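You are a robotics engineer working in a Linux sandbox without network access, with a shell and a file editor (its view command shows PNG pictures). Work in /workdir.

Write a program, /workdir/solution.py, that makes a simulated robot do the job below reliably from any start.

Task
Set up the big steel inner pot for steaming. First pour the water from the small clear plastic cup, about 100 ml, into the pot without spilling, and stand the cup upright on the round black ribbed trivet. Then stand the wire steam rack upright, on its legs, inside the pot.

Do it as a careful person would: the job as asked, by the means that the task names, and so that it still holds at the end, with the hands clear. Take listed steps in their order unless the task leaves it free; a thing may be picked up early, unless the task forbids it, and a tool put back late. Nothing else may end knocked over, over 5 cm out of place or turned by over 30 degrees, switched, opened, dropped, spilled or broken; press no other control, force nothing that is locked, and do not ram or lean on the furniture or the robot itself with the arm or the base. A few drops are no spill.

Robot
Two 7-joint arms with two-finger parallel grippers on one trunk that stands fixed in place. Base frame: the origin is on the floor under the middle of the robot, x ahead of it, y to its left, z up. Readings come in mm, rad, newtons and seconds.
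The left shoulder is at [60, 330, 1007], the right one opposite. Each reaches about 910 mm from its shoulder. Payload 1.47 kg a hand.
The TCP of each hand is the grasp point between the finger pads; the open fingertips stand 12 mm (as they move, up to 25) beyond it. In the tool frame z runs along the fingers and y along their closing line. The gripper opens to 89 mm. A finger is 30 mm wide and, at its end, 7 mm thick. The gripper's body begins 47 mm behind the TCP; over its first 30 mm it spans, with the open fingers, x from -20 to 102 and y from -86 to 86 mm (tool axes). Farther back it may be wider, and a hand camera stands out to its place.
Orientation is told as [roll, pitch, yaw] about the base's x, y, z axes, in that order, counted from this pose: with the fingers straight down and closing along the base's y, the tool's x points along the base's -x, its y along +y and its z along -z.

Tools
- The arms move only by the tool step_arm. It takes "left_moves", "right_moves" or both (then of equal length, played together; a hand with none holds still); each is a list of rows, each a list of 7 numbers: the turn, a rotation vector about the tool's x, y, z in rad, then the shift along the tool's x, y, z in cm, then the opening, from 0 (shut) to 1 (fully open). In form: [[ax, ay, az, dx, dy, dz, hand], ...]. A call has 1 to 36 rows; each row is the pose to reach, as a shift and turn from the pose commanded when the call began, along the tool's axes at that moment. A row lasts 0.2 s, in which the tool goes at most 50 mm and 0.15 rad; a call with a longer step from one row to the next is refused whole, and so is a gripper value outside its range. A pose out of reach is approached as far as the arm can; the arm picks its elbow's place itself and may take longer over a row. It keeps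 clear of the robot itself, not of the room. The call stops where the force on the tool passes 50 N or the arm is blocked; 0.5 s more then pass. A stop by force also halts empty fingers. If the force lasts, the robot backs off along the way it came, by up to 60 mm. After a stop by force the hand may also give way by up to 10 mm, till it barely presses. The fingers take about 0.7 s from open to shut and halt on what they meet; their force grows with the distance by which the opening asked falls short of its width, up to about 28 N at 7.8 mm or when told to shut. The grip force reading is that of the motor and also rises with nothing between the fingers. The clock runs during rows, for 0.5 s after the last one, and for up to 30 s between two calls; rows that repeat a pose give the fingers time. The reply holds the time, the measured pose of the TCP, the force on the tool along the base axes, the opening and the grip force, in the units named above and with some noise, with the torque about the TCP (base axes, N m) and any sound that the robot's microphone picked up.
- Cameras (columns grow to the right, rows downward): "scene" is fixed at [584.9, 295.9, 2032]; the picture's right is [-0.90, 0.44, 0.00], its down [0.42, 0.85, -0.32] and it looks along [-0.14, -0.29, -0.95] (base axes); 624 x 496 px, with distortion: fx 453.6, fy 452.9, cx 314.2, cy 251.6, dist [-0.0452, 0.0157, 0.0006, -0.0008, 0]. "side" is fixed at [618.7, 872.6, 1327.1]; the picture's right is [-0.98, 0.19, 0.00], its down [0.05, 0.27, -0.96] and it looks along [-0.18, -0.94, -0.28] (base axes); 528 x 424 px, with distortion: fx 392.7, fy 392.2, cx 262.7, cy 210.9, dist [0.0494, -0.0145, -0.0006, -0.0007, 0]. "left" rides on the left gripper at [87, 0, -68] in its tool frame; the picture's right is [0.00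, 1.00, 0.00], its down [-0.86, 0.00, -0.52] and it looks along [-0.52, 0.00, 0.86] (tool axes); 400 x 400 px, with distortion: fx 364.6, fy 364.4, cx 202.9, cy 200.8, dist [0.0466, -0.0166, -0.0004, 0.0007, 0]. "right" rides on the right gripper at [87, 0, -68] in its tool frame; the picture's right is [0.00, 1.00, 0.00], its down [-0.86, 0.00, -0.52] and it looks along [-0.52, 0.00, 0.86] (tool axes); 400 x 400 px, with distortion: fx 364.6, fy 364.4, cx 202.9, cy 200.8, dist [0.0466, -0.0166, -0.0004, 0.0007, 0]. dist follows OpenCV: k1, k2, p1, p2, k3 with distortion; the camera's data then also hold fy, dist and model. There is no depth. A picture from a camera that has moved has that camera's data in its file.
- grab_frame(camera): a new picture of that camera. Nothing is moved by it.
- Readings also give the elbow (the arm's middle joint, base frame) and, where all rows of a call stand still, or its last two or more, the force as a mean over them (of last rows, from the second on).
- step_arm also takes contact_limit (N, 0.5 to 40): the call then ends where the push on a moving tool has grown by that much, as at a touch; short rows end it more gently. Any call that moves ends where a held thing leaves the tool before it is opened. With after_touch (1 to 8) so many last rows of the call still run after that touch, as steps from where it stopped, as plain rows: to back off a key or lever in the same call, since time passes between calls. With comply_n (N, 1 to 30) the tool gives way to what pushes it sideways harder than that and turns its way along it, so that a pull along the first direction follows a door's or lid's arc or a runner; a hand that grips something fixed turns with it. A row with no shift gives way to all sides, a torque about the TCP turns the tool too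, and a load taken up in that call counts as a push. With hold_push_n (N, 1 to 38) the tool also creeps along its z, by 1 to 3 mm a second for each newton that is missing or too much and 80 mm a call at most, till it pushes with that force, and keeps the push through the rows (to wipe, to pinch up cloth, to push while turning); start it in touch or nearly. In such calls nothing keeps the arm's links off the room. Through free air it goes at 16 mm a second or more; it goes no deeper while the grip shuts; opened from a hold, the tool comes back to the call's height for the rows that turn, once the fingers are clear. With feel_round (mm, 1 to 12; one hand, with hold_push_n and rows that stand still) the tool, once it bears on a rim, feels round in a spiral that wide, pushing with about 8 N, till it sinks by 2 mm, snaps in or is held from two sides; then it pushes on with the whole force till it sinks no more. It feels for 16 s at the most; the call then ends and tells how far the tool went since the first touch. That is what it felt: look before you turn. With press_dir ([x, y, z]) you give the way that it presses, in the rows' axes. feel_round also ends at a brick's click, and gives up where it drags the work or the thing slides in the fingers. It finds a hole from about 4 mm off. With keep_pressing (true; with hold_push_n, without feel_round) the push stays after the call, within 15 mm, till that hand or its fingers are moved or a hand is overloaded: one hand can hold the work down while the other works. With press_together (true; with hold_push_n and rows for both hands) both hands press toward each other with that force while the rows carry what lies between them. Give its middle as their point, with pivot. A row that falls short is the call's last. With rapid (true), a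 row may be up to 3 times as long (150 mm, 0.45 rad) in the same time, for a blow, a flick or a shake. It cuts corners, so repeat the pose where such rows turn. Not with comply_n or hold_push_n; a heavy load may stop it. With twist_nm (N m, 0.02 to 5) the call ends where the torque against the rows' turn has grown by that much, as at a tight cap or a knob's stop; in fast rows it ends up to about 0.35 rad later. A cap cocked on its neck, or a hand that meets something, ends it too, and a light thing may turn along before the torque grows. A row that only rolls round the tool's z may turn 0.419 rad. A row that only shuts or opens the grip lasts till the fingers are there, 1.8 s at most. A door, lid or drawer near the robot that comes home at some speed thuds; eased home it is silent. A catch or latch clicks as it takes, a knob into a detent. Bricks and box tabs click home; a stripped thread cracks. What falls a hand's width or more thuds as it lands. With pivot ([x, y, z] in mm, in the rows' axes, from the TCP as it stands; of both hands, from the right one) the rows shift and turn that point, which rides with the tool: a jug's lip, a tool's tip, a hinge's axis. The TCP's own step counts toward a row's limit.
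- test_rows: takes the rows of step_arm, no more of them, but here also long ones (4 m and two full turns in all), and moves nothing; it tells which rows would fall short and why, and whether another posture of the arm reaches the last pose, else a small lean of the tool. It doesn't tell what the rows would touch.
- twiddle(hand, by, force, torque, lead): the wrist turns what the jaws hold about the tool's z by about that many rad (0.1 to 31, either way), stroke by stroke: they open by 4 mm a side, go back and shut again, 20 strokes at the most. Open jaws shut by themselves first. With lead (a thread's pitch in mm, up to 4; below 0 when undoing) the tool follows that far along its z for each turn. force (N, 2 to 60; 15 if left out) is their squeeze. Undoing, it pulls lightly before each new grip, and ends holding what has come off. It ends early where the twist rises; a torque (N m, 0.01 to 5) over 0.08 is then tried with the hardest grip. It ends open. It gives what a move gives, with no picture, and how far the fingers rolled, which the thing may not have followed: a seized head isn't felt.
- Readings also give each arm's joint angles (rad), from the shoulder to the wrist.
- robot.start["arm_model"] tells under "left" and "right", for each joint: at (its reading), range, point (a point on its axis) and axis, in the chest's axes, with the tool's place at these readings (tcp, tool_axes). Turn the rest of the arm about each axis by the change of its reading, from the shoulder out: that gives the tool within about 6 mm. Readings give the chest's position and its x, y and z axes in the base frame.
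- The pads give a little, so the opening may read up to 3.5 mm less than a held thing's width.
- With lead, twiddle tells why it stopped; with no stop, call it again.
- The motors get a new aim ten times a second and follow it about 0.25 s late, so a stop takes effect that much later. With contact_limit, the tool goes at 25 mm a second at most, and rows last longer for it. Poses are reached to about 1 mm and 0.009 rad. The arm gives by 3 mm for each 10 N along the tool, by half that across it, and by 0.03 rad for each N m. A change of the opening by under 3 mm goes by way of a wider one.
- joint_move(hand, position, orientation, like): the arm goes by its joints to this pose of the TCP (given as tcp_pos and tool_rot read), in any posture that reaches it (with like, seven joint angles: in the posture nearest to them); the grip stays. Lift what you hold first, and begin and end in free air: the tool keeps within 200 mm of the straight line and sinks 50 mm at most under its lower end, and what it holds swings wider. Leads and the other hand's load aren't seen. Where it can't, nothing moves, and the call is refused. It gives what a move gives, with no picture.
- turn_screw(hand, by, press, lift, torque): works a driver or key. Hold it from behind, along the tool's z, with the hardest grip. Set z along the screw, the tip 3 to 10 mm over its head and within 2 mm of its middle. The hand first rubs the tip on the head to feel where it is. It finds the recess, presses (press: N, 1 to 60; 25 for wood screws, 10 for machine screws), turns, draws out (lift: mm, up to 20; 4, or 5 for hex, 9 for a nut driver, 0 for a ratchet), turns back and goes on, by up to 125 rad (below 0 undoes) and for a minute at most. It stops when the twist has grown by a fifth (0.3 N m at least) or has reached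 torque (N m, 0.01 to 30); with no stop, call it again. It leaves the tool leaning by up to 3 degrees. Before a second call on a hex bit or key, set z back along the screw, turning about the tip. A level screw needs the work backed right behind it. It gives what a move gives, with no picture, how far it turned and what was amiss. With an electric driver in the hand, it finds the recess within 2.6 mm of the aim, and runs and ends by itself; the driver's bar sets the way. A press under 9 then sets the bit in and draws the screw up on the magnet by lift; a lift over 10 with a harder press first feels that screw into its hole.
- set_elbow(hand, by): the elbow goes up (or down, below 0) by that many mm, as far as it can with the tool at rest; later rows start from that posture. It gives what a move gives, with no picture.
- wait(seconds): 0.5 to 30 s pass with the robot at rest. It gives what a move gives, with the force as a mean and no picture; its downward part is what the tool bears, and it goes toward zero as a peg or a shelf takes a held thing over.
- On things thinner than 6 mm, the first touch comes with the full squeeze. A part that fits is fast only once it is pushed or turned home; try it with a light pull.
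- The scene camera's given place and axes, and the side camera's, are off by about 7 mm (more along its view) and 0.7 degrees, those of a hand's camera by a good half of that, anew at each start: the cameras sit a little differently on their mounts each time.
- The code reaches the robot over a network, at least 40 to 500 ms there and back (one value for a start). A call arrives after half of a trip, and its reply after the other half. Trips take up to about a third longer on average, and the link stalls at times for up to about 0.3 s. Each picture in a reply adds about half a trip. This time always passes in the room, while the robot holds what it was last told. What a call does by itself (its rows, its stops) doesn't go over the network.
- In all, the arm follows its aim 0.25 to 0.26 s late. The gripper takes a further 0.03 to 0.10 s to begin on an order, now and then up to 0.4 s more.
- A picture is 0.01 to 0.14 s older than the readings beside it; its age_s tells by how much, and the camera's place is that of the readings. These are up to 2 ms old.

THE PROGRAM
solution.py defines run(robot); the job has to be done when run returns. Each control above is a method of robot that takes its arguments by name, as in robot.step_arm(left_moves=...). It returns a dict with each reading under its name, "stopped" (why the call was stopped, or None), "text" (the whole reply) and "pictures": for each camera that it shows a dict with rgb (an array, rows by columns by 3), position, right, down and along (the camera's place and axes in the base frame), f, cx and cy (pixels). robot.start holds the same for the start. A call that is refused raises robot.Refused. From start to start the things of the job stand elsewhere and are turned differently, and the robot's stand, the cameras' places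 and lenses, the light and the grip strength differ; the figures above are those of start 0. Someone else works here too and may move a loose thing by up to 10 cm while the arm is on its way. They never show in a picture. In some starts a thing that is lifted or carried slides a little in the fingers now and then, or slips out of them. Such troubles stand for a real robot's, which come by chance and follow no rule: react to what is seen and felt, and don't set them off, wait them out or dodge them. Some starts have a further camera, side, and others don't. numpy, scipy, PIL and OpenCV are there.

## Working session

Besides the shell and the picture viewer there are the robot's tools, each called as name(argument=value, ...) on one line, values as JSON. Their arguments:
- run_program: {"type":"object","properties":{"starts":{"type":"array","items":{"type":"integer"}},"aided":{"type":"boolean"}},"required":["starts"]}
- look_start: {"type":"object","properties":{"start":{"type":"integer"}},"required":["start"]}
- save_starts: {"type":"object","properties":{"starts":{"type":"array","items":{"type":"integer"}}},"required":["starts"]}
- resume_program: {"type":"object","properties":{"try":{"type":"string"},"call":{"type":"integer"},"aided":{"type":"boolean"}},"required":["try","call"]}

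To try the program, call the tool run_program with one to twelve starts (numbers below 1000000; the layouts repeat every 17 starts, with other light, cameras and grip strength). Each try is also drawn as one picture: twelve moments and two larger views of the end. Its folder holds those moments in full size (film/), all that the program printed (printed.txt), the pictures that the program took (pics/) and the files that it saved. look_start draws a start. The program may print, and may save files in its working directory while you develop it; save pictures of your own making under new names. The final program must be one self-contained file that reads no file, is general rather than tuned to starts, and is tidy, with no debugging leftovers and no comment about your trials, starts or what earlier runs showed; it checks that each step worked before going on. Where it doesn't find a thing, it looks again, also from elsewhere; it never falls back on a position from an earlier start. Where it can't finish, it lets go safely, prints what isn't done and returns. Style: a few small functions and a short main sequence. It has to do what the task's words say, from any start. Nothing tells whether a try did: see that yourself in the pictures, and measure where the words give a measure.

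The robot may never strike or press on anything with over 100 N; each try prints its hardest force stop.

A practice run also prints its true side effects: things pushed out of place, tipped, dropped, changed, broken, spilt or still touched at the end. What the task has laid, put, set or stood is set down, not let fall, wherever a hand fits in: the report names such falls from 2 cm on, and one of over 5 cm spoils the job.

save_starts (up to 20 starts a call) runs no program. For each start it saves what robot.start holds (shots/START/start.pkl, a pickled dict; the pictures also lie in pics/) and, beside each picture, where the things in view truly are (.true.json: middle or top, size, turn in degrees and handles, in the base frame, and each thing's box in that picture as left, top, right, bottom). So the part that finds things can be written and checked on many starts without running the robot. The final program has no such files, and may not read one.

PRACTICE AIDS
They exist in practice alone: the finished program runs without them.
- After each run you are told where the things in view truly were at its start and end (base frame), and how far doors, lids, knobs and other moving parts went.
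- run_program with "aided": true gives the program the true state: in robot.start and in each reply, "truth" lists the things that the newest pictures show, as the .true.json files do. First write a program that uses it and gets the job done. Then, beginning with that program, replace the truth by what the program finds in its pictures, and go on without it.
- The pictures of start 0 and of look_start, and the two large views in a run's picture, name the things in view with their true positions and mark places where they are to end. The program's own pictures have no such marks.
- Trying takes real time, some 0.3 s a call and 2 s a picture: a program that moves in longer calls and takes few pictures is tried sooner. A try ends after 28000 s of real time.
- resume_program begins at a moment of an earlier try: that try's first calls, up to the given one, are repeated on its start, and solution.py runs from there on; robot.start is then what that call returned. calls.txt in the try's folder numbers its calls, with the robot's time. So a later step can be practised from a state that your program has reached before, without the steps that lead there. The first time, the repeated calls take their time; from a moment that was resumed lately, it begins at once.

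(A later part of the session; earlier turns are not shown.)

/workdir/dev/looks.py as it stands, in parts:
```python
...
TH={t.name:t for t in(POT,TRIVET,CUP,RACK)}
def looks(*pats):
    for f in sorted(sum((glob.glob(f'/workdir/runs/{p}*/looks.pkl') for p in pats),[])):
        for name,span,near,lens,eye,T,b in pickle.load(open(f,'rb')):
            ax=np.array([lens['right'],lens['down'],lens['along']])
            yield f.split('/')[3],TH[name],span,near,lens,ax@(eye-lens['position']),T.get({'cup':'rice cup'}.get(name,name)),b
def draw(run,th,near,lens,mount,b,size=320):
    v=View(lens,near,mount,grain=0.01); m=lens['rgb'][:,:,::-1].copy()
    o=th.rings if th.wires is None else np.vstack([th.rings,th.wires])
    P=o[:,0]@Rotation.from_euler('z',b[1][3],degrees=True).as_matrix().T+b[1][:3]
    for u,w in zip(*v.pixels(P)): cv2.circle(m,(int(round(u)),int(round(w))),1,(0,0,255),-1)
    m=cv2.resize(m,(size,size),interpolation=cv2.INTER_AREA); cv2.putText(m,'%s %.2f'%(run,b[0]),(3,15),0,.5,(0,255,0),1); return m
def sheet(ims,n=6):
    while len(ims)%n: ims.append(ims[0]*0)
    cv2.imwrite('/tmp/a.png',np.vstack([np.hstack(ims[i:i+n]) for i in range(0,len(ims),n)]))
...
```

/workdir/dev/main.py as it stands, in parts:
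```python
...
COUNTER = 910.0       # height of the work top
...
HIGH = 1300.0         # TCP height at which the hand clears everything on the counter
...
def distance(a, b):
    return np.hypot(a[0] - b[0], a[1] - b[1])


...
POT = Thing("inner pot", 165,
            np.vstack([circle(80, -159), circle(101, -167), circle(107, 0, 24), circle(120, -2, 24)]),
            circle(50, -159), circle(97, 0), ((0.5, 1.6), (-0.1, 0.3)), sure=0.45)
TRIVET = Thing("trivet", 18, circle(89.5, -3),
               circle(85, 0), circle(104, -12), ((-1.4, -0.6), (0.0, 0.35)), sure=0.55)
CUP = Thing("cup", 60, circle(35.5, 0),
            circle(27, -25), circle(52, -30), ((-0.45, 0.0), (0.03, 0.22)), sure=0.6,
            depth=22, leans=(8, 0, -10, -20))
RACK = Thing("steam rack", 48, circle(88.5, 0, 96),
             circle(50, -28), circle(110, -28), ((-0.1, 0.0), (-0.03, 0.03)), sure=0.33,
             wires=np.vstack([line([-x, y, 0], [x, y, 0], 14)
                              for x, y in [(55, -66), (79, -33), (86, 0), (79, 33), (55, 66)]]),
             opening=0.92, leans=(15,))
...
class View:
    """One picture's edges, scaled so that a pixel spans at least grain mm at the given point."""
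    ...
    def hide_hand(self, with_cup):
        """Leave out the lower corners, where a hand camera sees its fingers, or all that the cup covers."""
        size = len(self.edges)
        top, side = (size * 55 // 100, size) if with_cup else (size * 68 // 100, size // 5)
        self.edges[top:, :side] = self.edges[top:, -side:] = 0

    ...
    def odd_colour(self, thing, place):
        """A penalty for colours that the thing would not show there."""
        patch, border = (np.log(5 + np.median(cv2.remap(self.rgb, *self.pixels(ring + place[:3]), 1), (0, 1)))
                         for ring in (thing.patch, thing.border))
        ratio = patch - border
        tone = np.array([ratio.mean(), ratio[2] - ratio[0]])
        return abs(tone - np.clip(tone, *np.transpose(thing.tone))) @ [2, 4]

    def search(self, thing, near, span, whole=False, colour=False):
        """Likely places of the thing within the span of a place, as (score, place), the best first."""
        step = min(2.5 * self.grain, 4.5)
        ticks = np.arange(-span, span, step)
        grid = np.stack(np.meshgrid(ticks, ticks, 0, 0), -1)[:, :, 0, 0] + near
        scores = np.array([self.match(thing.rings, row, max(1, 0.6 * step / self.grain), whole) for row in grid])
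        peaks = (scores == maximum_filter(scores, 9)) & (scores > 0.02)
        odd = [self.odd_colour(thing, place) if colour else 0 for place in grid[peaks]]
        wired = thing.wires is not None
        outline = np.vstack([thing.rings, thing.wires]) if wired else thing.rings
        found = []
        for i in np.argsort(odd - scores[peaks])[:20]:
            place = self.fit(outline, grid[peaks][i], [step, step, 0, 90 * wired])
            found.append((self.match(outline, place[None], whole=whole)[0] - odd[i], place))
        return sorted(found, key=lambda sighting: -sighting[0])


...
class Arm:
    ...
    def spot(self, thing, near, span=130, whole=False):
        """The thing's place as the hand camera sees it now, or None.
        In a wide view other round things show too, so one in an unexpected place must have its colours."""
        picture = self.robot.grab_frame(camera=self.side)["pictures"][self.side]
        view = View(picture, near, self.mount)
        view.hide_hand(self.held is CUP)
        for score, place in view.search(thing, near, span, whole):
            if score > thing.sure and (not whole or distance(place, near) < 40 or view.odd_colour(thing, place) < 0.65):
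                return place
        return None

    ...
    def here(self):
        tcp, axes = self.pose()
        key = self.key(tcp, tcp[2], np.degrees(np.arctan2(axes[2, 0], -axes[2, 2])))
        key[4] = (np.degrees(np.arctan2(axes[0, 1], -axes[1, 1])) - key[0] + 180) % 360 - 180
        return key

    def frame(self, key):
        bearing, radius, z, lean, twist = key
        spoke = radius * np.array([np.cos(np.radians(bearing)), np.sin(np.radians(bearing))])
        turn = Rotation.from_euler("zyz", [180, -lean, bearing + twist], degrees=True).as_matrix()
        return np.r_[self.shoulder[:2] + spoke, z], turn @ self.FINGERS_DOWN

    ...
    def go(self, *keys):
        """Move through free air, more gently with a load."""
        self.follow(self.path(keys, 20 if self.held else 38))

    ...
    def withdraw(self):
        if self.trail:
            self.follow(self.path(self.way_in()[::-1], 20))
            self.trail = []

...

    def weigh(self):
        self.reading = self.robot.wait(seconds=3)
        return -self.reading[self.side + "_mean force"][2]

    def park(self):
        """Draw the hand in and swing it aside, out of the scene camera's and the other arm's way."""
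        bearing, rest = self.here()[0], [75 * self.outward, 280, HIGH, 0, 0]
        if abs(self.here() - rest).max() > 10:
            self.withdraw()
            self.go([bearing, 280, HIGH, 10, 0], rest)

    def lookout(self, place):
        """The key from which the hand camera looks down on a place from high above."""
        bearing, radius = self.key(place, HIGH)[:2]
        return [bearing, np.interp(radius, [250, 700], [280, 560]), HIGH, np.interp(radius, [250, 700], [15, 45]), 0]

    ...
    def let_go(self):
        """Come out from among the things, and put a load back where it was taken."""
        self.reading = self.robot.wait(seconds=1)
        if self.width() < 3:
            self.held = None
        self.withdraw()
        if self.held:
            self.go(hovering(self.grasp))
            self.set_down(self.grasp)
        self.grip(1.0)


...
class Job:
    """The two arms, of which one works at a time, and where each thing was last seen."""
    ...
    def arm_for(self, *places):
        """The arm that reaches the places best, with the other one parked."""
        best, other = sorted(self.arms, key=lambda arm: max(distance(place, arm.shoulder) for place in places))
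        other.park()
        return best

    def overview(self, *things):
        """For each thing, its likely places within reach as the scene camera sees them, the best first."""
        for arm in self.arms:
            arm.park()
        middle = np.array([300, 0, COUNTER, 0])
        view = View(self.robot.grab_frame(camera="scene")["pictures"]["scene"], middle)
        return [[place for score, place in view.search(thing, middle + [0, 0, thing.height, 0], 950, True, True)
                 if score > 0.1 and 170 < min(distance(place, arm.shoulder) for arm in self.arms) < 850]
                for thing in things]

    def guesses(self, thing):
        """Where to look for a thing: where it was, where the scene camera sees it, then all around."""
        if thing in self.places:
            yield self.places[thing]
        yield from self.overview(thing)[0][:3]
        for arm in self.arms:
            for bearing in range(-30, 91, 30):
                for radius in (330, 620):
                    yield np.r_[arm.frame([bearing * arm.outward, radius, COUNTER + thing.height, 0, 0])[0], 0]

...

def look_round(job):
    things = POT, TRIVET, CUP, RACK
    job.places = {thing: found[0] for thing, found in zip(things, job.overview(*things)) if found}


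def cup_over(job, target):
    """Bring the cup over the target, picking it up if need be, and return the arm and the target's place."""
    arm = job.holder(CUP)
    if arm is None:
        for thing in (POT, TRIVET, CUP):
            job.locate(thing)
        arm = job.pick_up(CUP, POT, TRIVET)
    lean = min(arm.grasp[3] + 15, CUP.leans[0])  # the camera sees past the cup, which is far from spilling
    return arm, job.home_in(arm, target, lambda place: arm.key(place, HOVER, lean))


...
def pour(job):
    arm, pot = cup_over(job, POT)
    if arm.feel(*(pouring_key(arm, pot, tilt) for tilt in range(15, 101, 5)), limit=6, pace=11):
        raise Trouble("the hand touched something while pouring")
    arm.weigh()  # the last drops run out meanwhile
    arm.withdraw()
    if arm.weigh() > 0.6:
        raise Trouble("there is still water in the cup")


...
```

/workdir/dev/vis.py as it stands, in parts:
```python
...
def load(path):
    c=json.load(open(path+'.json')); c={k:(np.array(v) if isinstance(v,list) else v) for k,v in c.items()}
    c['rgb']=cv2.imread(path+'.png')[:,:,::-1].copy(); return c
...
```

View /workdir/runs/011_start105/film.png

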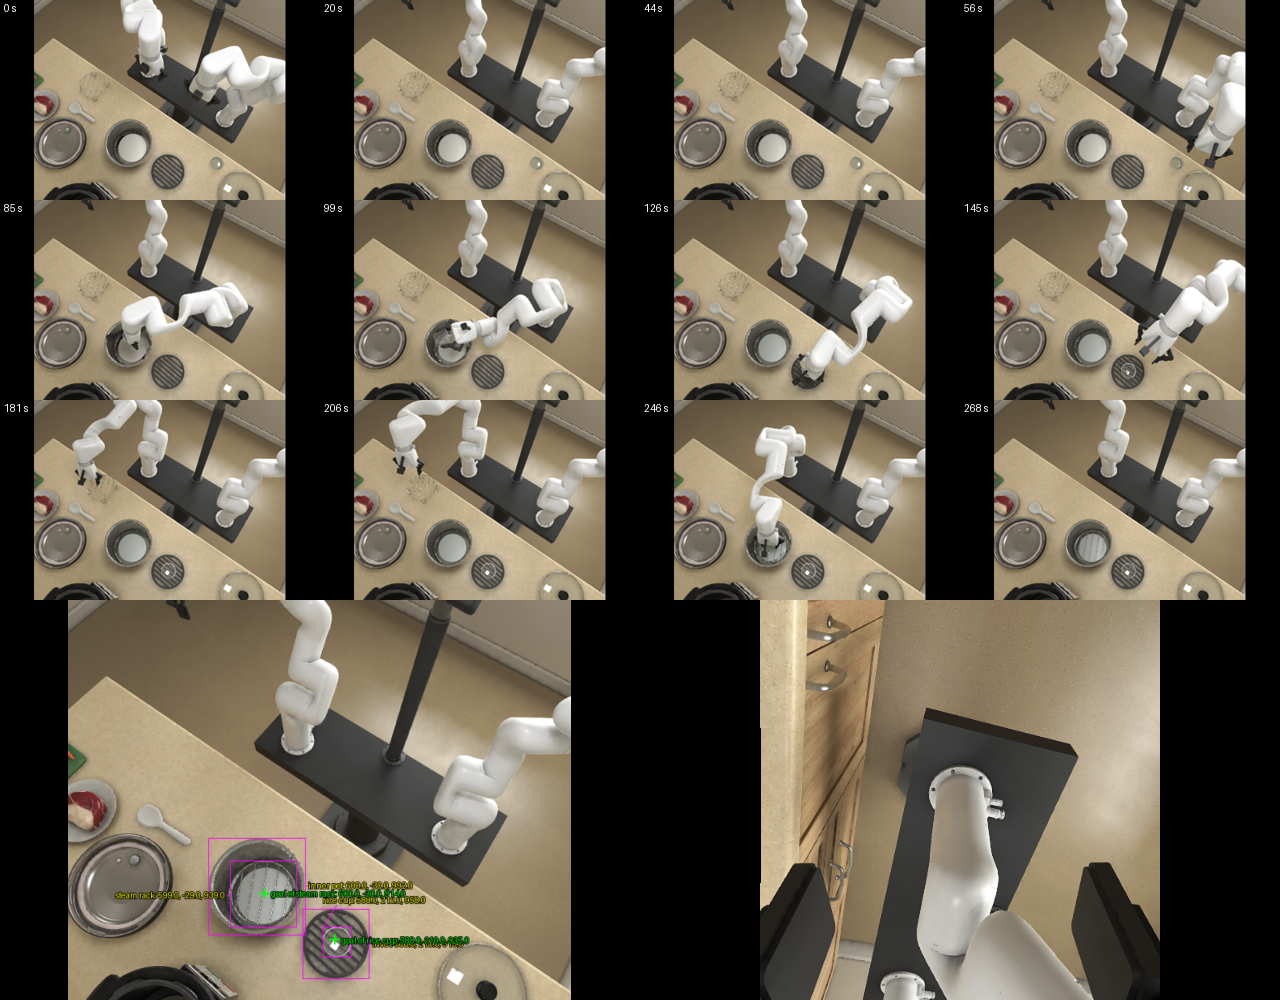

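```bash
cd /workdir; sed 's/ *$//' runs/011_start110/printed.txt | head -48; echo ======; sed 's/ *$//' runs/011_start108/printed.txt | grep -n -A1 -B1 'steam rack'; echo =====; sed 's/ *$//' runs/011_start107/printed.txt | tail -34
```

```text
l 4.3 n 18 [  75  280 1300    0    0]  w 88.8
r 13.9 n 40 [ -75  280 1300    0    0]  w 88.6
  see inner pot 950 0.64/0.06 [ 474  511 1075    0]
  see trivet 950 0.94/-0.26 [347 725 928   0]
  see cup 950 0.26/0.09 [790 217 970   0]
  see steam rack 950 0.29/0.11 [587 168 958  56]
l 29.0 n 13 [  24  406 1300   28    0]  w 88.8
  see inner pot 200 0.67/0.20 [ 480  510 1075    0] moved 6  odd 0.00
l 32.5 n 8 [  54  428 1300   31    0]  w 88.8
  see trivet 200 0.95/0.08 [353 728 928   0] moved 6  odd 0.00
l 38.0 n 19 [  -9  560 1300   45    0]  w 88.8
  see cup 200 0.51/0.17 [789 214 970   0] moved 3  odd 0.32
l 44.0 n 22 [  75  280 1300    0    0]  w 88.8
  see cup 950 0.28/0.09 [790 217 970   0]
l 52.0 n 25 [  -9  560 1300   45    0]  w 88.8
  see cup 200 0.51/0.18 [789 214 970   0] moved 3  odd 0.31
l 55.9 n 11 [ -30  330 1300   20    0]  w 88.8
  see cup 200 0.37/0.17 [278 106 970   0] moved 89  odd 0.99
l 58.9 n 7 [ -30  510 1300   40    0]  w 88.8
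  see cup 200 0.09/0.07 [580  97 970   0] moved 78  odd 0.15
l 62.9 n 11 [   0  330 1300   20    0]  w 88.8
  see cup 200 0.22/0.19 [196 339 970   0] moved 193  odd 2.10
l 66.0 n 7 [   0  510 1300   40    0]  w 88.8
  see cup 200 0.50/0.12 [786 225 970   0] moved 149  odd 0.20
l 70.0 n 11 [  30  330 1300   20    0]  w 88.8
  see cup 200 0.13/0.06 [177 404 970   0] moved 191  odd 0.00
l 73.2 n 7 [  30  510 1300   40    0]  w 88.8
  see cup 200 0.04/0.03 [761 828 970   0] moved 249  odd 0.82
l 77.2 n 11 [  60  330 1300   20    0]  w 88.8
  see cup 200 0.60/0.13 [ 55 666 970   0] moved 177  odd 0.00
l 80.4 n 7 [  91  334 1300   21    0]  w 88.8
l 82.4 n 6 [  91  336 1160    8    0]  w 88.8
  see cup 130 0.82/0.37 [ 54 666 970   0] moved 1
l 90.5 n 32 [  91  335 1015    8    0]  w 88.8
  see cup 130 0.76/0.38 [ 55 665 970   0] moved 0
l 95.2 n 16 [ 91 335 948   8   0]  w 88.8
l 100.5 n 13 [  91  336 1160    8    0]  w 69.9
l 107.3 n 30 [  23  457 1160    8    0]  w 69.9
  see inner pot 130 0.68/0.50 [ 480  511 1075    0] moved 0
l 120.3 n 52 [  23  462 1190  108    0]  w 69.9
  weigh 0.15
l 130.8 n 30 [  23  458 1158    8    0]  w 69.9
  weigh 0.24
l 138.6 n 16 [  54  494 1160    8    0]  w 69.9
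  see trivet 130 0.84/0.31 [353 727 928   0] moved 0
l 140.9 n 3 [  54  493 1160    8    0]  w 69.9
l 157.2 n 76 [ 54 493 941   8   0] off [-0.  -0.1 25.1 -0.1 -0. ] w 69.9 stopped in row 18 (left hand): the force on the tool changed
l 161.7 n 12 [  54  493 1160    8    0]  w 88.8
======
5-  see cup 950 0.63/0.31 [317 -28 970   0]
6:  see steam rack 950 0.40/0.25 [ 651 -662  958  -81]
7-r 35.5 n 26 [  31  474 1300   36    0]  w 88.9
--
41-r 163.9 n 18 [ -29  546 1300   44    0]  w 88.9
42:  see steam rack 200 0.23/0.16 [ 655 -685  958  -82] moved 22  odd 0.12
43-r 168.5 n 16 [ -75  280 1300    0    0]  w 88.9
44:  see steam rack 950 0.25/0.24 [ 330 -416  958   38]
45-r 174.6 n 11 [ -18  301 1300   17    0]  w 88.9
46:  see steam rack 200 0.54/0.07 [ 336 -427  958   31] moved 12  odd 0.00
47-r 176.8 n 3 [ -19  306 1300   18    0]  w 88.9
48-r 180.4 n 10 [ -19  292 1160   15   51]  w 82.0
49:  see steam rack 130 0.64/0.22 [ 335 -425  958   32] moved 2
50-r 189.0 n 34 [ -19  290 1003   15   51]  w 82.0
51:  see steam rack 130 0.65/0.22 [ 336 -426  958   32] moved 2
52-r 193.0 n 12 [-19 292 958  15  51]  w 82.0
--
58-r 229.2 n 6 [  30  472 1300   36    0]  w 81.6
59:  see steam rack 200 0.67/0.27 [543 -53 962  31] moved 1  odd 2.51
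60-r 234.9 n 23 [ -75  280 1300    0    0] off [-0.4 -2.8  0.4  0.2  0.1] w 81.6
=====
l 141.3 n 21 [  75  280 1300    0    0]  w 88.6
r 147.2 n 26 [  26  495 1300   38    0] off [-0.3  2.7 -2.2 -0.1 -0.4] w 88.9
  see inner pot 200 0.57/0.11 [ 592  -67 1075    0] moved 2  odd 0.00
r 151.5 n 12 [ -14  356 1300   23    0]  w 88.9
  see steam rack 200 0.57/0.30 [ 421 -411  958  -71] moved 11  odd 0.00
r 153.6 n 3 [ -13  355 1300   23    0]  w 88.9
r 157.6 n 11 [ -13  370 1160   15  -59]  w 82.0
  see steam rack 130 0.67/0.30 [ 422 -410  958  -71] moved 1
r 166.4 n 34 [ -12  371 1003   15  -59]  w 82.0
  see steam rack 130 0.61/0.38 [ 422 -410  958  -72] moved 1
r 170.6 n 12 [-13 371 958  15 -59]  w 82.0
r 174.4 n 13 [ -13  371 1160   15  -59] off [   0.2    0.2 -103.7    0.3   -0.7] w 0.0 stopped in row 8 (right hand): the held thing left the tool;
Trouble: the steam rack slipped out of the fingers
r 180.1 n 8 [ -13  371 1160   15  -59]  w 0.0
r 185.9 n 17 [  26  494 1300   38    0]  w 88.7
  see inner pot 200 0.56/0.35 [ 593  -67 1075    0] moved 0  odd 0.00
r 190.1 n 12 [ -13  355 1300   23    0]  w 88.7
  see steam rack 200 0.60/0.13 [ 439 -435  958  -85] moved 30  odd 0.00
r 192.3 n 3 [ -16  369 1300   25    0]  w 88.7
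r 196.7 n 13 [ -16  394 1160   15  -70]  w 81.7
  see steam rack 130 0.68/0.22 [ 441 -436  958  -87] moved 1
r 205.4 n 35 [ -16  395 1003   15  -71]  w 81.7
  see steam rack 130 0.62/0.38 [ 441 -436  958  -86] moved 0
r 209.4 n 12 [-16 395 958  15 -71]  w 81.7
r 214.4 n 13 [ -16  393 1160   15  -70]  w 69.9
r 221.7 n 33 [  26  594 1180   15    0]  w 69.5
  see inner pot 130 0.61/0.18 [ 593  -66 1075    0] moved 0
r 239.3 n 85 [ 26 595 937  15   0] off [ 0.   0.  35.4  0.2 -0.1] w 69.1 stopped in row 18 (right hand): the force on the tool change
r 241.2 n 14 [ 26 595 937  15   0] off [ 0.  -0.2 33.6  0.1 -0.2] w 69.1 stopped in row 5 (right hand): the force on the tool changed
r 245.6 n 13 [  27  593 1181   15    0]  w 82.0
r 247.7 n 7 [  26  495 1300   38    0]  w 82.0
  see steam rack 200 0.68/0.28 [592 -67 962  27] moved 1  odd 2.18
r 253.6 n 23 [ -75  280 1300    0    0]  w 82.0
```

```bash
cd /workdir; ls runs/011_start110/pics | head -30; python3 - <<'E'
import cv2,glob,numpy as np
f=sorted(glob.glob('runs/011_start110/pics/*_scene.png')); print(f[:4],len(f))
g=sorted(glob.glob('runs/011_start108/pics/*_scene.png')); print(g[:4],len(g))
E
cd dev; python3 - <<'E'
from looks import *
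A=[]
for run,th,span,near,lens,mount,t,b in looks('011_start110','011_start108'):
    if (run.endswith('110') and th is CUP and (span==950 or 0.45<b[0]<0.7)) or (run.endswith('108') and th is RACK and (span==950 or b[0]<0.3)):
        A.append(draw(run,th,near,lens,mount,b,420))
sheet(A,4)
E
```

```text
000_left.json
000_left.png
000_right.json
000_right.png
000_scene.json
000_scene.png
000_side.json
000_side.png
005_scene.json
005_scene.png
008_left.json
008_left.png
010_left.json
010_left.png
013_left.json
013_left.png
016_scene.json
016_scene.png
019_left.json
019_left.png
021_left.json
021_left.png
024_left.json
024_left.png
026_left.json
026_left.png
029_left.json
029_left.png
031_left.json
031_left.png
['runs/011_start110/pics/000_scene.png', 'runs/011_start110/pics/005_scene.png', 'runs/011_start110/pics/016_scene.png'] 3
['runs/011_start108/pics/000_scene.png', 'runs/011_start108/pics/007_scene.png', 'runs/011_start108/pics/069_scene.png'] 3
```

View /tmp/a.png

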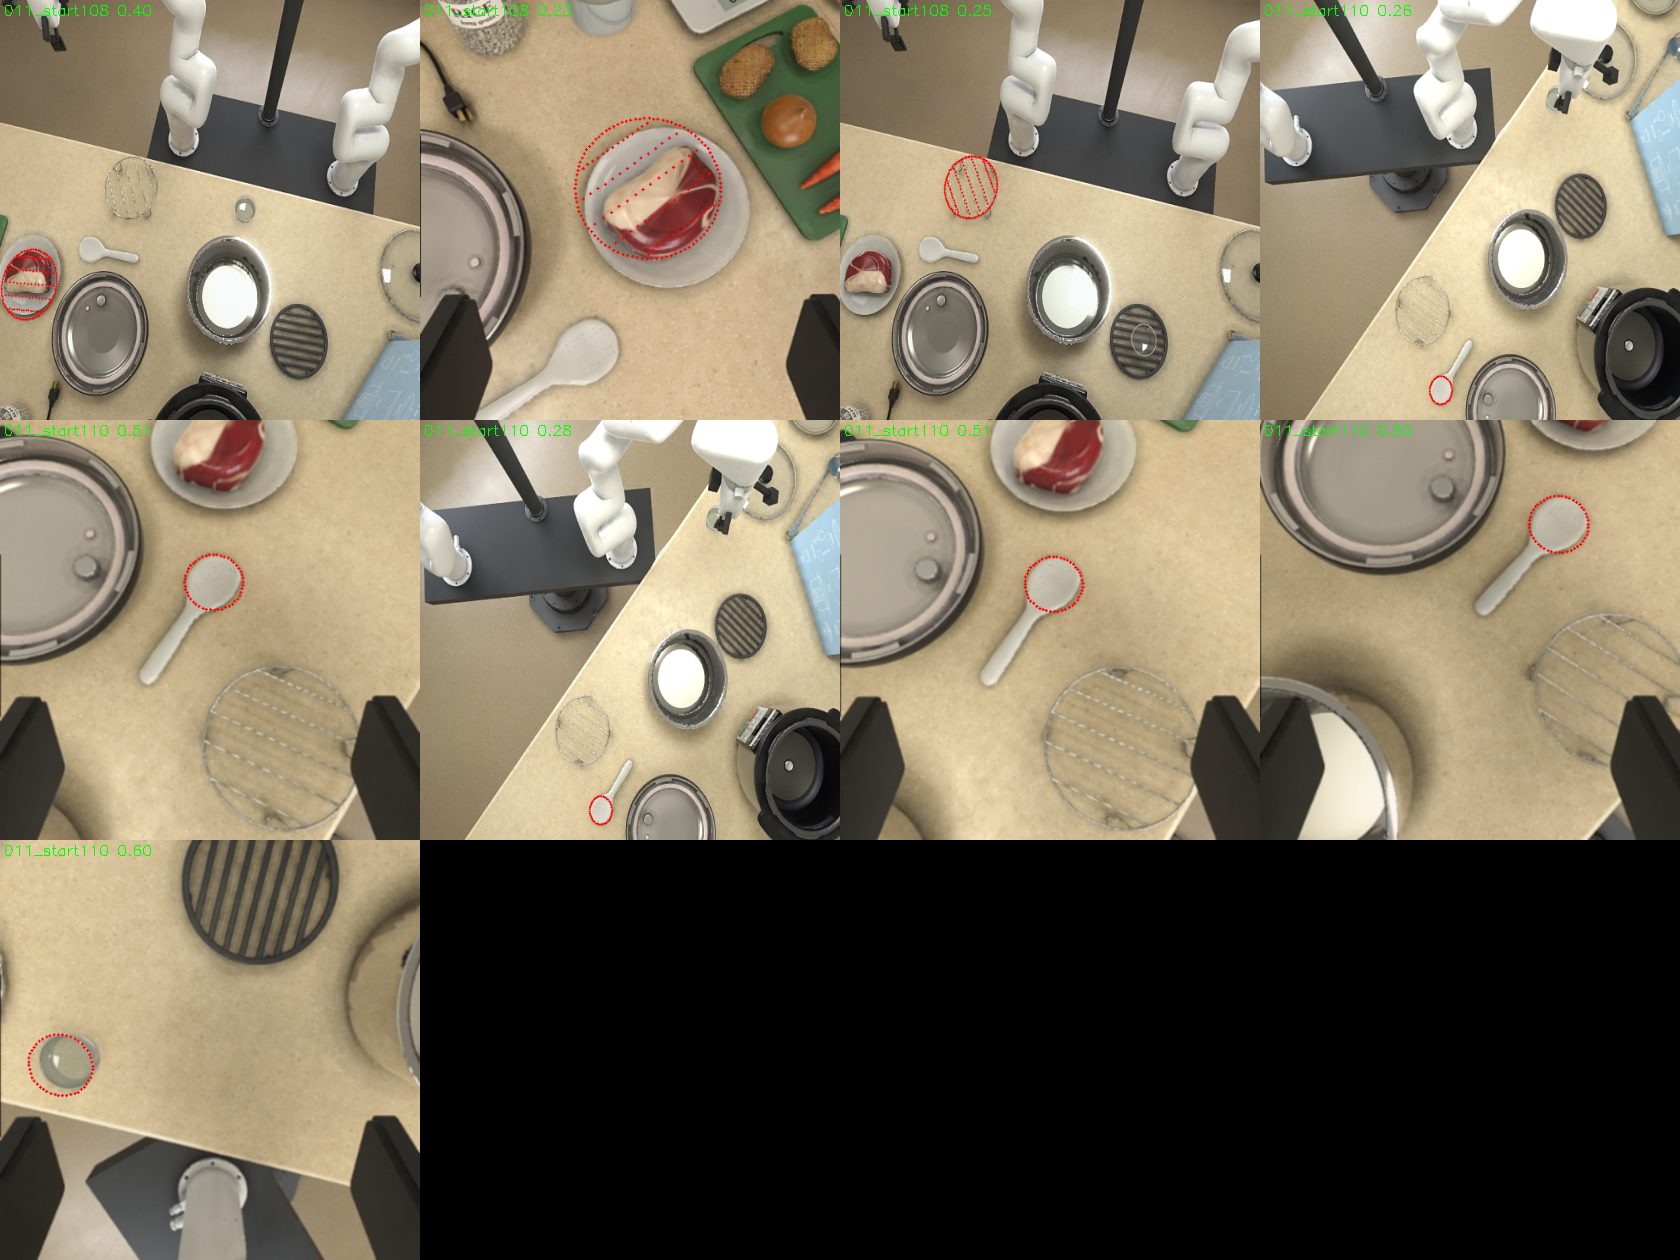

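```bash
cd /workdir/dev; python3 - <<'E'
s=open('main.py').read()
old=s[s.index('    def overview(self, *things):'):s.index('    def guesses(self, thing):')]
new='''    def scene(self):
        """The scene camera's picture, with the arms parked."""
        for arm in self.arms:
            arm.park()
        return self.robot.grab_frame(camera="scene")["pictures"]["scene"]

    def overview(self, thing, *pictures):
        """The thing's likely places within reach in these scene pictures, the best first."""
        middle = np.array([300, 0, COUNTER, 0])
        found = [sighting for picture in pictures
                 for sighting in View(picture, middle).search(thing, middle + [0, 0, thing.height, 0], 950, True, True)]
        return [place for score, place in sorted(found, key=lambda sighting: -sighting[0])
                if score > 0.1 and 170 < min(distance(place, arm.shoulder) for arm in self.arms) < 850]

'''
s=s.replace(old,new)
old="yield from self.overview(thing)[0][:3]"
assert old in s; s=s.replace(old,"yield from self.overview(thing, self.scene())[:3]")
old=s[s.index('def look_round(job):'):s.index('def cup_over(job, target):')]
new='''def look_round(job):
    """Note each thing's likeliest place. What the arms hide in one picture shows in the other."""
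    pictures = job.robot.start["pictures"]["scene"], job.scene()
    for thing in (POT, TRIVET, CUP, RACK):
        found = job.overview(thing, *pictures)
        if found:
            job.places[thing] = found[0]


'''
s=s.replace(old,new)
open('main.py','w').write(s)
E
cat > survey.py <<'E'


import pickle
def run(robot):
    job=Job(robot); look_round(job); out=[]; truth={}
    def note(r):
        for t in r.get('truth',[]):
            if 'centre' in t: truth[t['name']]=t['centre']
    note(robot.start)
    guesses=[]
    pics=robot.start["pictures"]["scene"], job.scene()
    for thing in (CUP,RACK):
        for p in job.overview(thing,*pics)[:6]:
            if all(distance(p,q)>30 for q in guesses): guesses.append(p)
    for arm in job.arms:
        for bearing in range(-30, 91, 30):
            for radius in (330, 620):
                guesses.append(np.r_[arm.frame([bearing * arm.outward, radius, COUNTER, 0, 0])[0], 0])
    for g in sorted(guesses,key=lambda g:g[1]):
        arm=job.arm_for(g); arm.go(arm.lookout(g))
        r=robot.grab_frame(camera=arm.side); note(r)
        out.append((g,r['pictures'][arm.side],arm.mount))
    pickle.dump((out,truth,{t.name:p for t,p in job.places.items()}),open('survey.pkl','wb'))
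E
cat main.py survey.py > ../solution.py
```

```text
(no output)
```

run_program(starts=[108,110,21,30,33], aided=true)

```text
start 108: the program ran to its end; ended at 128 s after 55 calls; force stops 0; side effects: none; picture: runs/012_start108/film.png
truly, at the start (base frame, mm): rice cup middle [314.0, -40.0, 940.0], turned 57.0 degrees; inner pot middle [545.0, -53.0, 992.0], turned -90.0 degrees; trivet middle [606.0, 188.0, 919.0], turned 94.0 degrees; steam rack middle [336.0, -426.0, 935.0], turned -148.0 degrees; inner pot top [545.0, -53.0, 914.0], turned -90.0 degrees
truly, at the end (base frame, mm): rice cup middle [314.0, -40.0, 940.0], turned 57.0 degrees; inner pot middle [545.0, -53.0, 992.0], turned -90.0 degrees; trivet middle [606.0, 188.0, 919.0], turned 94.0 degrees; steam rack middle [336.0, -426.0, 935.0], turned -148.0 degrees; inner pot top [545.0, -53.0, 914.0], turned -90.0 degrees
truly, parts that move: plus key slides from 0 (shut) to 2 (open) mm: -0 at the start, -0 to -0 on the way, -0 at the end; steam key slides from 0 (shut) to 2 (open) mm: -0 at the start, -0 to -0 on the way, -0 at the end; warm key slides from 0 (shut) to 2 (open) mm: -0 at the start, -0 to -0 on the way, -0 at the end; meat key slides from 0 (shut) to 2 (open) mm: -0 at the start, -0 to -0 on the way, -0 at the end; minus key slides from 0 (shut) to 2 (open) mm: -0 at the start, -0 to -0 on the way, -0 at the end; rice key slides from 0 (shut) to 2 (open) mm: -0 at the start, -0 to -0 on the way, -0 at the end; slow key slides from 0 (shut) to 2 (open) mm: -0 at the start, -0 to -0 on the way, -0 at the end; sear key slides from 0 (shut) to 2 (open) mm: -0 at the start, -0 to -0 on the way, -0 at the end

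start 110: the program ran to its end; ended at 144 s after 60 calls; force stops 0; side effects: none; picture: runs/012_start110/film.png
truly, at the start (base frame, mm): rice cup middle [56.0, 665.0, 940.0], turned -19.0 degrees; inner pot middle [481.0, 509.0, 992.0], turned -45.0 degrees; trivet middle [354.0, 726.0, 919.0], turned -134.0 degrees; steam rack middle [590.0, 167.0, 935.0], turned 57.0 degrees; inner pot top [481.0, 509.0, 914.0], turned -45.0 degrees; glass lid middle [-64.0, 856.0, 935.0], turned -45.0 degrees
truly, at the end (base frame, mm): rice cup middle [56.0, 665.0, 940.0], turned -19.0 degrees; inner pot middle [481.0, 509.0, 992.0], turned -45.0 degrees; trivet middle [354.0, 726.0, 919.0], turned -134.0 degrees; steam rack middle [590.0, 167.0, 935.0], turned 57.0 degrees; inner pot top [481.0, 509.0, 914.0], turned -45.0 degrees; box front inner flap middle [141.0, 1115.0, 1255.0], turned to -0.0 degrees (shut 0.0, open 150.0); box near outer flap middle [272.0, 1057.0, 1270.0], turned to 6.4 degrees (shut 0.0, open 150.0); glass lid middle [-64.0, 856.0, 935.0], turned -45.0 degrees; cooker box middle [249.0, 1143.0, 1084.0], turned 15.0 degrees; ladle middle [21.0, 1038.0, 950.0], turned 135.0 degrees
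truly, parts that move: plus key slides from 0 (shut) to 2 (open) mm: -0 at the start, -0 to -0 on the way, -0 at the end; minus key slides from 0 (shut) to 2 (open) mm: -0 at the start, -0 to -0 on the way, -0 at the end; rice key slides from 0 (shut) to 2 (open) mm: -0 at the start, -0 to -0 on the way, -0 at the end; meat key slides from 0 (shut) to 2 (open) mm: -0 at the start, -0 to -0 on the way, -0 at the end; steam key slides from 0 (shut) to 2 (open) mm: -0 at the start, -0 to -0 on the way, -0 at the end; box near outer flap turns from 0 (shut) to 150 (open) degrees: 6.4 at the start, 6.4 to 6.4 on the way, 6.4 at the end; warm key slides from 0 (shut) to 2 (open) mm: -0 at the start, -0 to -0 on the way, -0 at the end; slow key slides from 0 (shut) to 2 (open) mm: -0 at the start, -0 to -0 on the way, -0 at the end

start 21: the program ran to its end; ended at 138 s after 59 calls; force stops 0; side effects: none; picture: runs/012_start21/film.png
truly, at the start (base frame, mm): rice cup middle [458.0, 311.0, 940.0], turned -145.0 degrees; inner pot middle [600.0, -30.0, 992.0], turned -90.0 degrees; trivet middle [643.0, 218.0, 919.0], turned 109.0 degrees; steam rack middle [439.0, -425.0, 935.0], turned 132.0 degrees; inner pot top [600.0, -30.0, 914.0], turned -90.0 degrees
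truly, at the end (base frame, mm): rice cup middle [458.0, 311.0, 940.0], turned -145.0 degrees; inner pot middle [600.0, -30.0, 992.0], turned -90.0 degrees; trivet middle [643.0, 218.0, 919.0], turned 109.0 degrees; steam rack middle [439.0, -425.0, 935.0], turned 132.0 degrees; inner pot top [600.0, -30.0, 914.0], turned -90.0 degrees
truly, parts that move: plus key slides from 0 (shut) to 2 (open) mm: -0 at the start, -0 to -0 on the way, -0 at the end; minus key slides from 0 (shut) to 2 (open) mm: -0 at the start, -0 to -0 on the way, -0 at the end; steam key slides from 0 (shut) to 2 (open) mm: -0 at the start, -0 to -0 on the way, -0 at the end; meat key slides from 0 (shut) to 2 (open) mm: -0 at the start, -0 to -0 on the way, -0 at the end; rice key slides from 0 (shut) to 2 (open) mm: -0 at the start, -0 to -0 on the way, -0 at the end; box near outer flap turns from 0 (shut) to 150 (open) degrees: 6.4 at the start, 6.4 to 6.4 on the way, 6.4 at the end; box front inner flap turns from 0 (shut) to 150 (open) degrees: -0 at the start, -0 to -0 on the way, -0 at the end

start 30: the program ran to its end; ended at 127 s after 55 calls; force stops 0; side effects: none; picture: runs/012_start30/film.png
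truly, at the start (base frame, mm): rice cup middle [484.0, 323.0, 940.0], turned 137.0 degrees; inner pot middle [650.0, -30.0, 992.0], turned -90.0 degrees; trivet middle [670.0, 240.0, 919.0], turned -90.0 degrees; steam rack middle [501.0, -386.0, 935.0], turned -163.0 degrees; inner pot top [650.0, -30.0, 914.0], turned -90.0 degrees
truly, at the end (base frame, mm): rice cup middle [484.0, 323.0, 940.0], turned 137.0 degrees; inner pot middle [650.0, -30.0, 992.0], turned -90.0 degrees; trivet middle [670.0, 240.0, 919.0], turned -90.0 degrees; steam rack middle [501.0, -386.0, 935.0], turned -163.0 degrees; inner pot top [650.0, -30.0, 914.0], turned -90.0 degrees
truly, parts that move: box near outer flap turns from 0 (shut) to 150 (open) degrees: 6.4 at the start, 6.4 to 6.4 on the way, 6.4 at the end; box front inner flap turns from 0 (shut) to 150 (open) degrees: -0 at the start, -0 to -0 on the way, -0 at the end

start 33: the program ran to its end; ended at 152 s after 59 calls; force stops 0; side effects: none; picture: runs/012_start33/film.png
truly, at the start (base frame, mm): rice cup middle [413.0, 269.0, 940.0], turned 143.0 degrees; inner pot middle [650.0, -30.0, 992.0], turned -90.0 degrees; trivet middle [740.0, 226.0, 919.0], turned 8.0 degrees; steam rack middle [509.0, -333.0, 935.0], turned -173.0 degrees; inner pot top [650.0, -30.0, 914.0], turned -90.0 degrees
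truly, at the end (base frame, mm): rice cup middle [413.0, 269.0, 940.0], turned 143.0 degrees; inner pot middle [650.0, -30.0, 992.0], turned -90.0 degrees; trivet middle [740.0, 226.0, 919.0], turned 8.0 degrees; steam rack middle [509.0, -333.0, 935.0], turned -173.0 degrees; inner pot top [650.0, -30.0, 914.0], turned -90.0 degrees
truly, parts that move: box near outer flap turns from 0 (shut) to 150 (open) degrees: 6.4 at the start, 6.4 to 6.4 on the way, 6.4 at the end; box front inner flap turns from 0 (shut) to 150 (open) degrees: -0 at the start, -0 to -0 on the way, -0 at the end
```

```bash
cd /workdir/dev; nproc; cp main.py ../solution.py; cat > surv_t.py <<'E'
import glob,pickle,collections
from multiprocessing import Pool
from looks import *
def work(f):
    out,truth,places=pickle.load(open(f,'rb')); run=f.split('/')[3]; R=[]
    for th in TH.values():
        c=truth[{'cup':'rice cup'}.get(th.name,th.name)]
        R.append(('first',run,th.name,round(float(distance(places[th.name],c)))))
        for g,pic,mount in out:
            n=np.r_[g[:2],COUNTER+th.height,0]; v=View(pic,n,mount); v.hide_hand(False)
            for s,p in v.search(th,n,200,True)[:3]:
                R.append(('true' if distance(p,c)<14 else 'false',run,th.name,round(float(s),2),round(float(v.odd_colour(th,p)),2),round(float(distance(p,n))),p[:2].round().tolist(),round(float(distance(p,c)))))
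    return R
if __name__=='__main__':
    R=sum(Pool(4).map(work,sorted(glob.glob('/workdir/runs/012*/survey.pkl'))),[])
    print([r[1:] for r in R if r[0]=='first' and r[3]>25])
    for th in TH.values():
        print(th.name,th.sure)
        F=[r for r in R if r[0]=='false' and r[2]==th.name and (r[4]<0.65 or r[5]<40)]
        for r in sorted(F,key=lambda r:-r[3])[:6]: print('   false',r[1],r[3:])
        T=collections.defaultdict(list)
        for r in R:
            if r[0]=='true' and r[2]==th.name: T[r[1]].append((r[3],r[4]))
        for k,v in T.items(): print('   true',k,sorted(set(v))[::-1][:5])
E
time python3 surv_t.py
```

```text
2
[('012_start108', 'steam rack', 394), ('012_start33', 'cup', 30)]
inner pot 0.45
   false 012_start21 (0.34, 0.0, 19, [582.0, -31.0], 18)
   false 012_start108 (0.24, 1.18, 25, [359.0, 845.0], 917)
   false 012_start108 (0.22, 0.52, 68, [693.0, -397.0], 375)
   false 012_start108 (0.22, 1.16, 8, [365.0, 861.0], 931)
   false 012_start108 (0.21, 1.18, 7, [365.0, 872.0], 943)
   false 012_start110 (0.2, 0.0, 165, [473.0, 530.0], 23)
   true 012_start108 [(0.6, 0.0), (0.55, 0.0)]
   true 012_start110 [(0.52, 0.0), (0.48, 0.0), (0.27, 4.37)]
   true 012_start21 [(0.67, 0.0), (0.6, 0.0)]
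   true 012_start30 [(0.54, 0.0), (0.51, 0.0)]
   true 012_start33 [(0.56, 0.0), (0.54, 0.0)]
trivet 0.55
   false 012_start108 (0.81, 1.06, 16, [364.0, 853.0], 707)
   false 012_start21 (0.59, 2.32, 12, [588.0, -28.0], 252)
   false 012_start21 (0.5, 2.5, 16, [610.0, -29.0], 250)
   false 012_start108 (0.29, 1.12, 32, [623.0, -699.0], 887)
   false 012_start110 (0.17, 0.43, 247, [61.0, 431.0], 416)
   false 012_start110 (0.16, 1.04, 15, [597.0, 157.0], 618)
   true 012_start108 [(0.6, 0.0), (0.59, 0.0), (0.55, 0.0)]
   true 012_start110 [(0.95, 0.0), (0.28, 0.0)]
   true 012_start21 [(0.91, 0.0), (0.23, 0.0), (0.14, 0.0)]
   true 012_start30 [(0.94, 0.0), (0.14, 0.0)]
   true 012_start33 [(0.93, 0.0), (0.36, 0.0), (0.2, 0.0)]
cup 0.6
   false 012_start108 (0.56, 0.1, 30, [356.0, 841.0], 882)
   false 012_start110 (0.52, 0.36, 3, [790.0, 215.0], 861)
   false 012_start33 (0.5, 0.33, 129, [662.0, -458.0], 769)
   false 012_start108 (0.49, 0.35, 162, [506.0, -523.0], 519)
   false 012_start110 (0.49, 0.23, 196, [779.0, 208.0], 856)
   false 012_start110 (0.49, 0.24, 149, [786.0, 225.0], 852)
   true 012_start108 [(0.78, 0.0), (0.68, 0.0), (0.49, 0.0)]
   true 012_start110 [(0.77, 0.0), (0.64, 0.0), (0.61, 0.0), (0.59, 0.0), (0.32, 0.0)]
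   true 012_start21 [(0.78, 0.0), (0.77, 0.0), (0.71, 0.0)]
   true 012_start30 [(0.76, 0.0), (0.74, 0.0), (0.73, 0.0), (0.42, 0.0)]
   true 012_start33 [(0.76, 0.0), (0.71, 0.0)]
steam rack 0.33
   false 012_start30 (0.27, 0.17, 135, [500.0, 901.0], 1287)
   false 012_start33 (0.27, 0.21, 131, [498.0, 894.0], 1227)
   false 012_start21 (0.26, 2.63, 21, [578.0, -30.0], 419)
   false 012_start21 (0.25, 0.63, 174, [632.0, 190.0], 645)
   false 012_start108 (0.24, 0.41, 26, [357.0, 845.0], 1271)
   false 012_start21 (0.24, 0.27, 106, [702.0, -649.0], 346)
   true 012_start108 [(0.54, 0.0), (0.53, 0.0), (0.44, 0.0), (0.35, 0.0)]
   true 012_start110 [(0.63, 0.0), (0.4, 0.02), (0.4, 0.0), (0.25, 0.0), (0.23, 0.0)]
   true 012_start21 [(0.59, 0.0), (0.57, 0.0), (0.55, 0.0), (0.43, 0.0)]
   true 012_start30 [(0.46, 0.0), (0.4, 0.0), (0.39, 0.0), (0.37, 0.02), (0.32, 0.0)]
   true 012_start33 [(0.49, 0.0), (0.43, 0.0), (0.39, 0.0), (0.17, 0.1), (0.1, 0.0)]
real	3m32.691s
user	5m35.768s
sys	0m2.511s
```

```bash
cd /workdir/dev; python3 - <<'E'
s=open('main.py').read()
def rep(a,b):
    global s
    assert s.count(a)==1,a
    s=s.replace(a,b)
rep('''    def weigh(self):
        self.reading = self.robot.wait(seconds=3)
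''','''    def rest(self, seconds):
        self.reading = self.robot.wait(seconds=seconds)

    def weigh(self):
        """The load's weight in newtons."""
        self.rest(3)
''')
rep('''        self.reading = self.robot.wait(seconds=1)
''','''        self.rest(1)
''')
rep('''    arm.weigh()  # the last drops run out meanwhile
''','''    arm.rest(3)  # the last drops run out
''')
rep('''        bearing, rest = self.here()[0], [75 * self.outward, 280, HIGH, 0, 0]
        if abs(self.here() - rest).max() > 10:
            self.withdraw()
            self.go([bearing, 280, HIGH, 10, 0], rest)
''','''        bearing, aside = self.here()[0], [75 * self.outward, 280, HIGH, 0, 0]
        if abs(self.here() - aside).max() > 10:
            self.withdraw()
            self.go([bearing, 280, HIGH, 10, 0], aside)
''')
rep('''            if score > thing.sure and (not whole or distance(place, near) < 40 or view.odd_colour(thing, place) < 0.65):
                return place
''','''            doubtful = whole and distance(place, near) > 40 and view.odd_colour(thing, place) > 0.65
            if score > thing.sure and not doubtful:
                return place
''')
rep('''        found = [sighting for picture in pictures
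                 for sighting in View(picture, middle).search(thing, middle + [0, 0, thing.height, 0], 950, True, True)]
''','''        found = []
        for picture in pictures:
            found += View(picture, middle).search(thing, middle + [0, 0, thing.height, 0], 950, whole=True, colour=True)
''')
open('main.py','w').write(s)
E
awk 'length>120' main.py; python3 -m pyflakes main.py 2>&1 | head; python3 -c "import ast;ast.parse(open('main.py').read())"; cp main.py ../solution.py; wc -l main.py
```

```text
python3.13: No module named pyflakes
562 main.py
```

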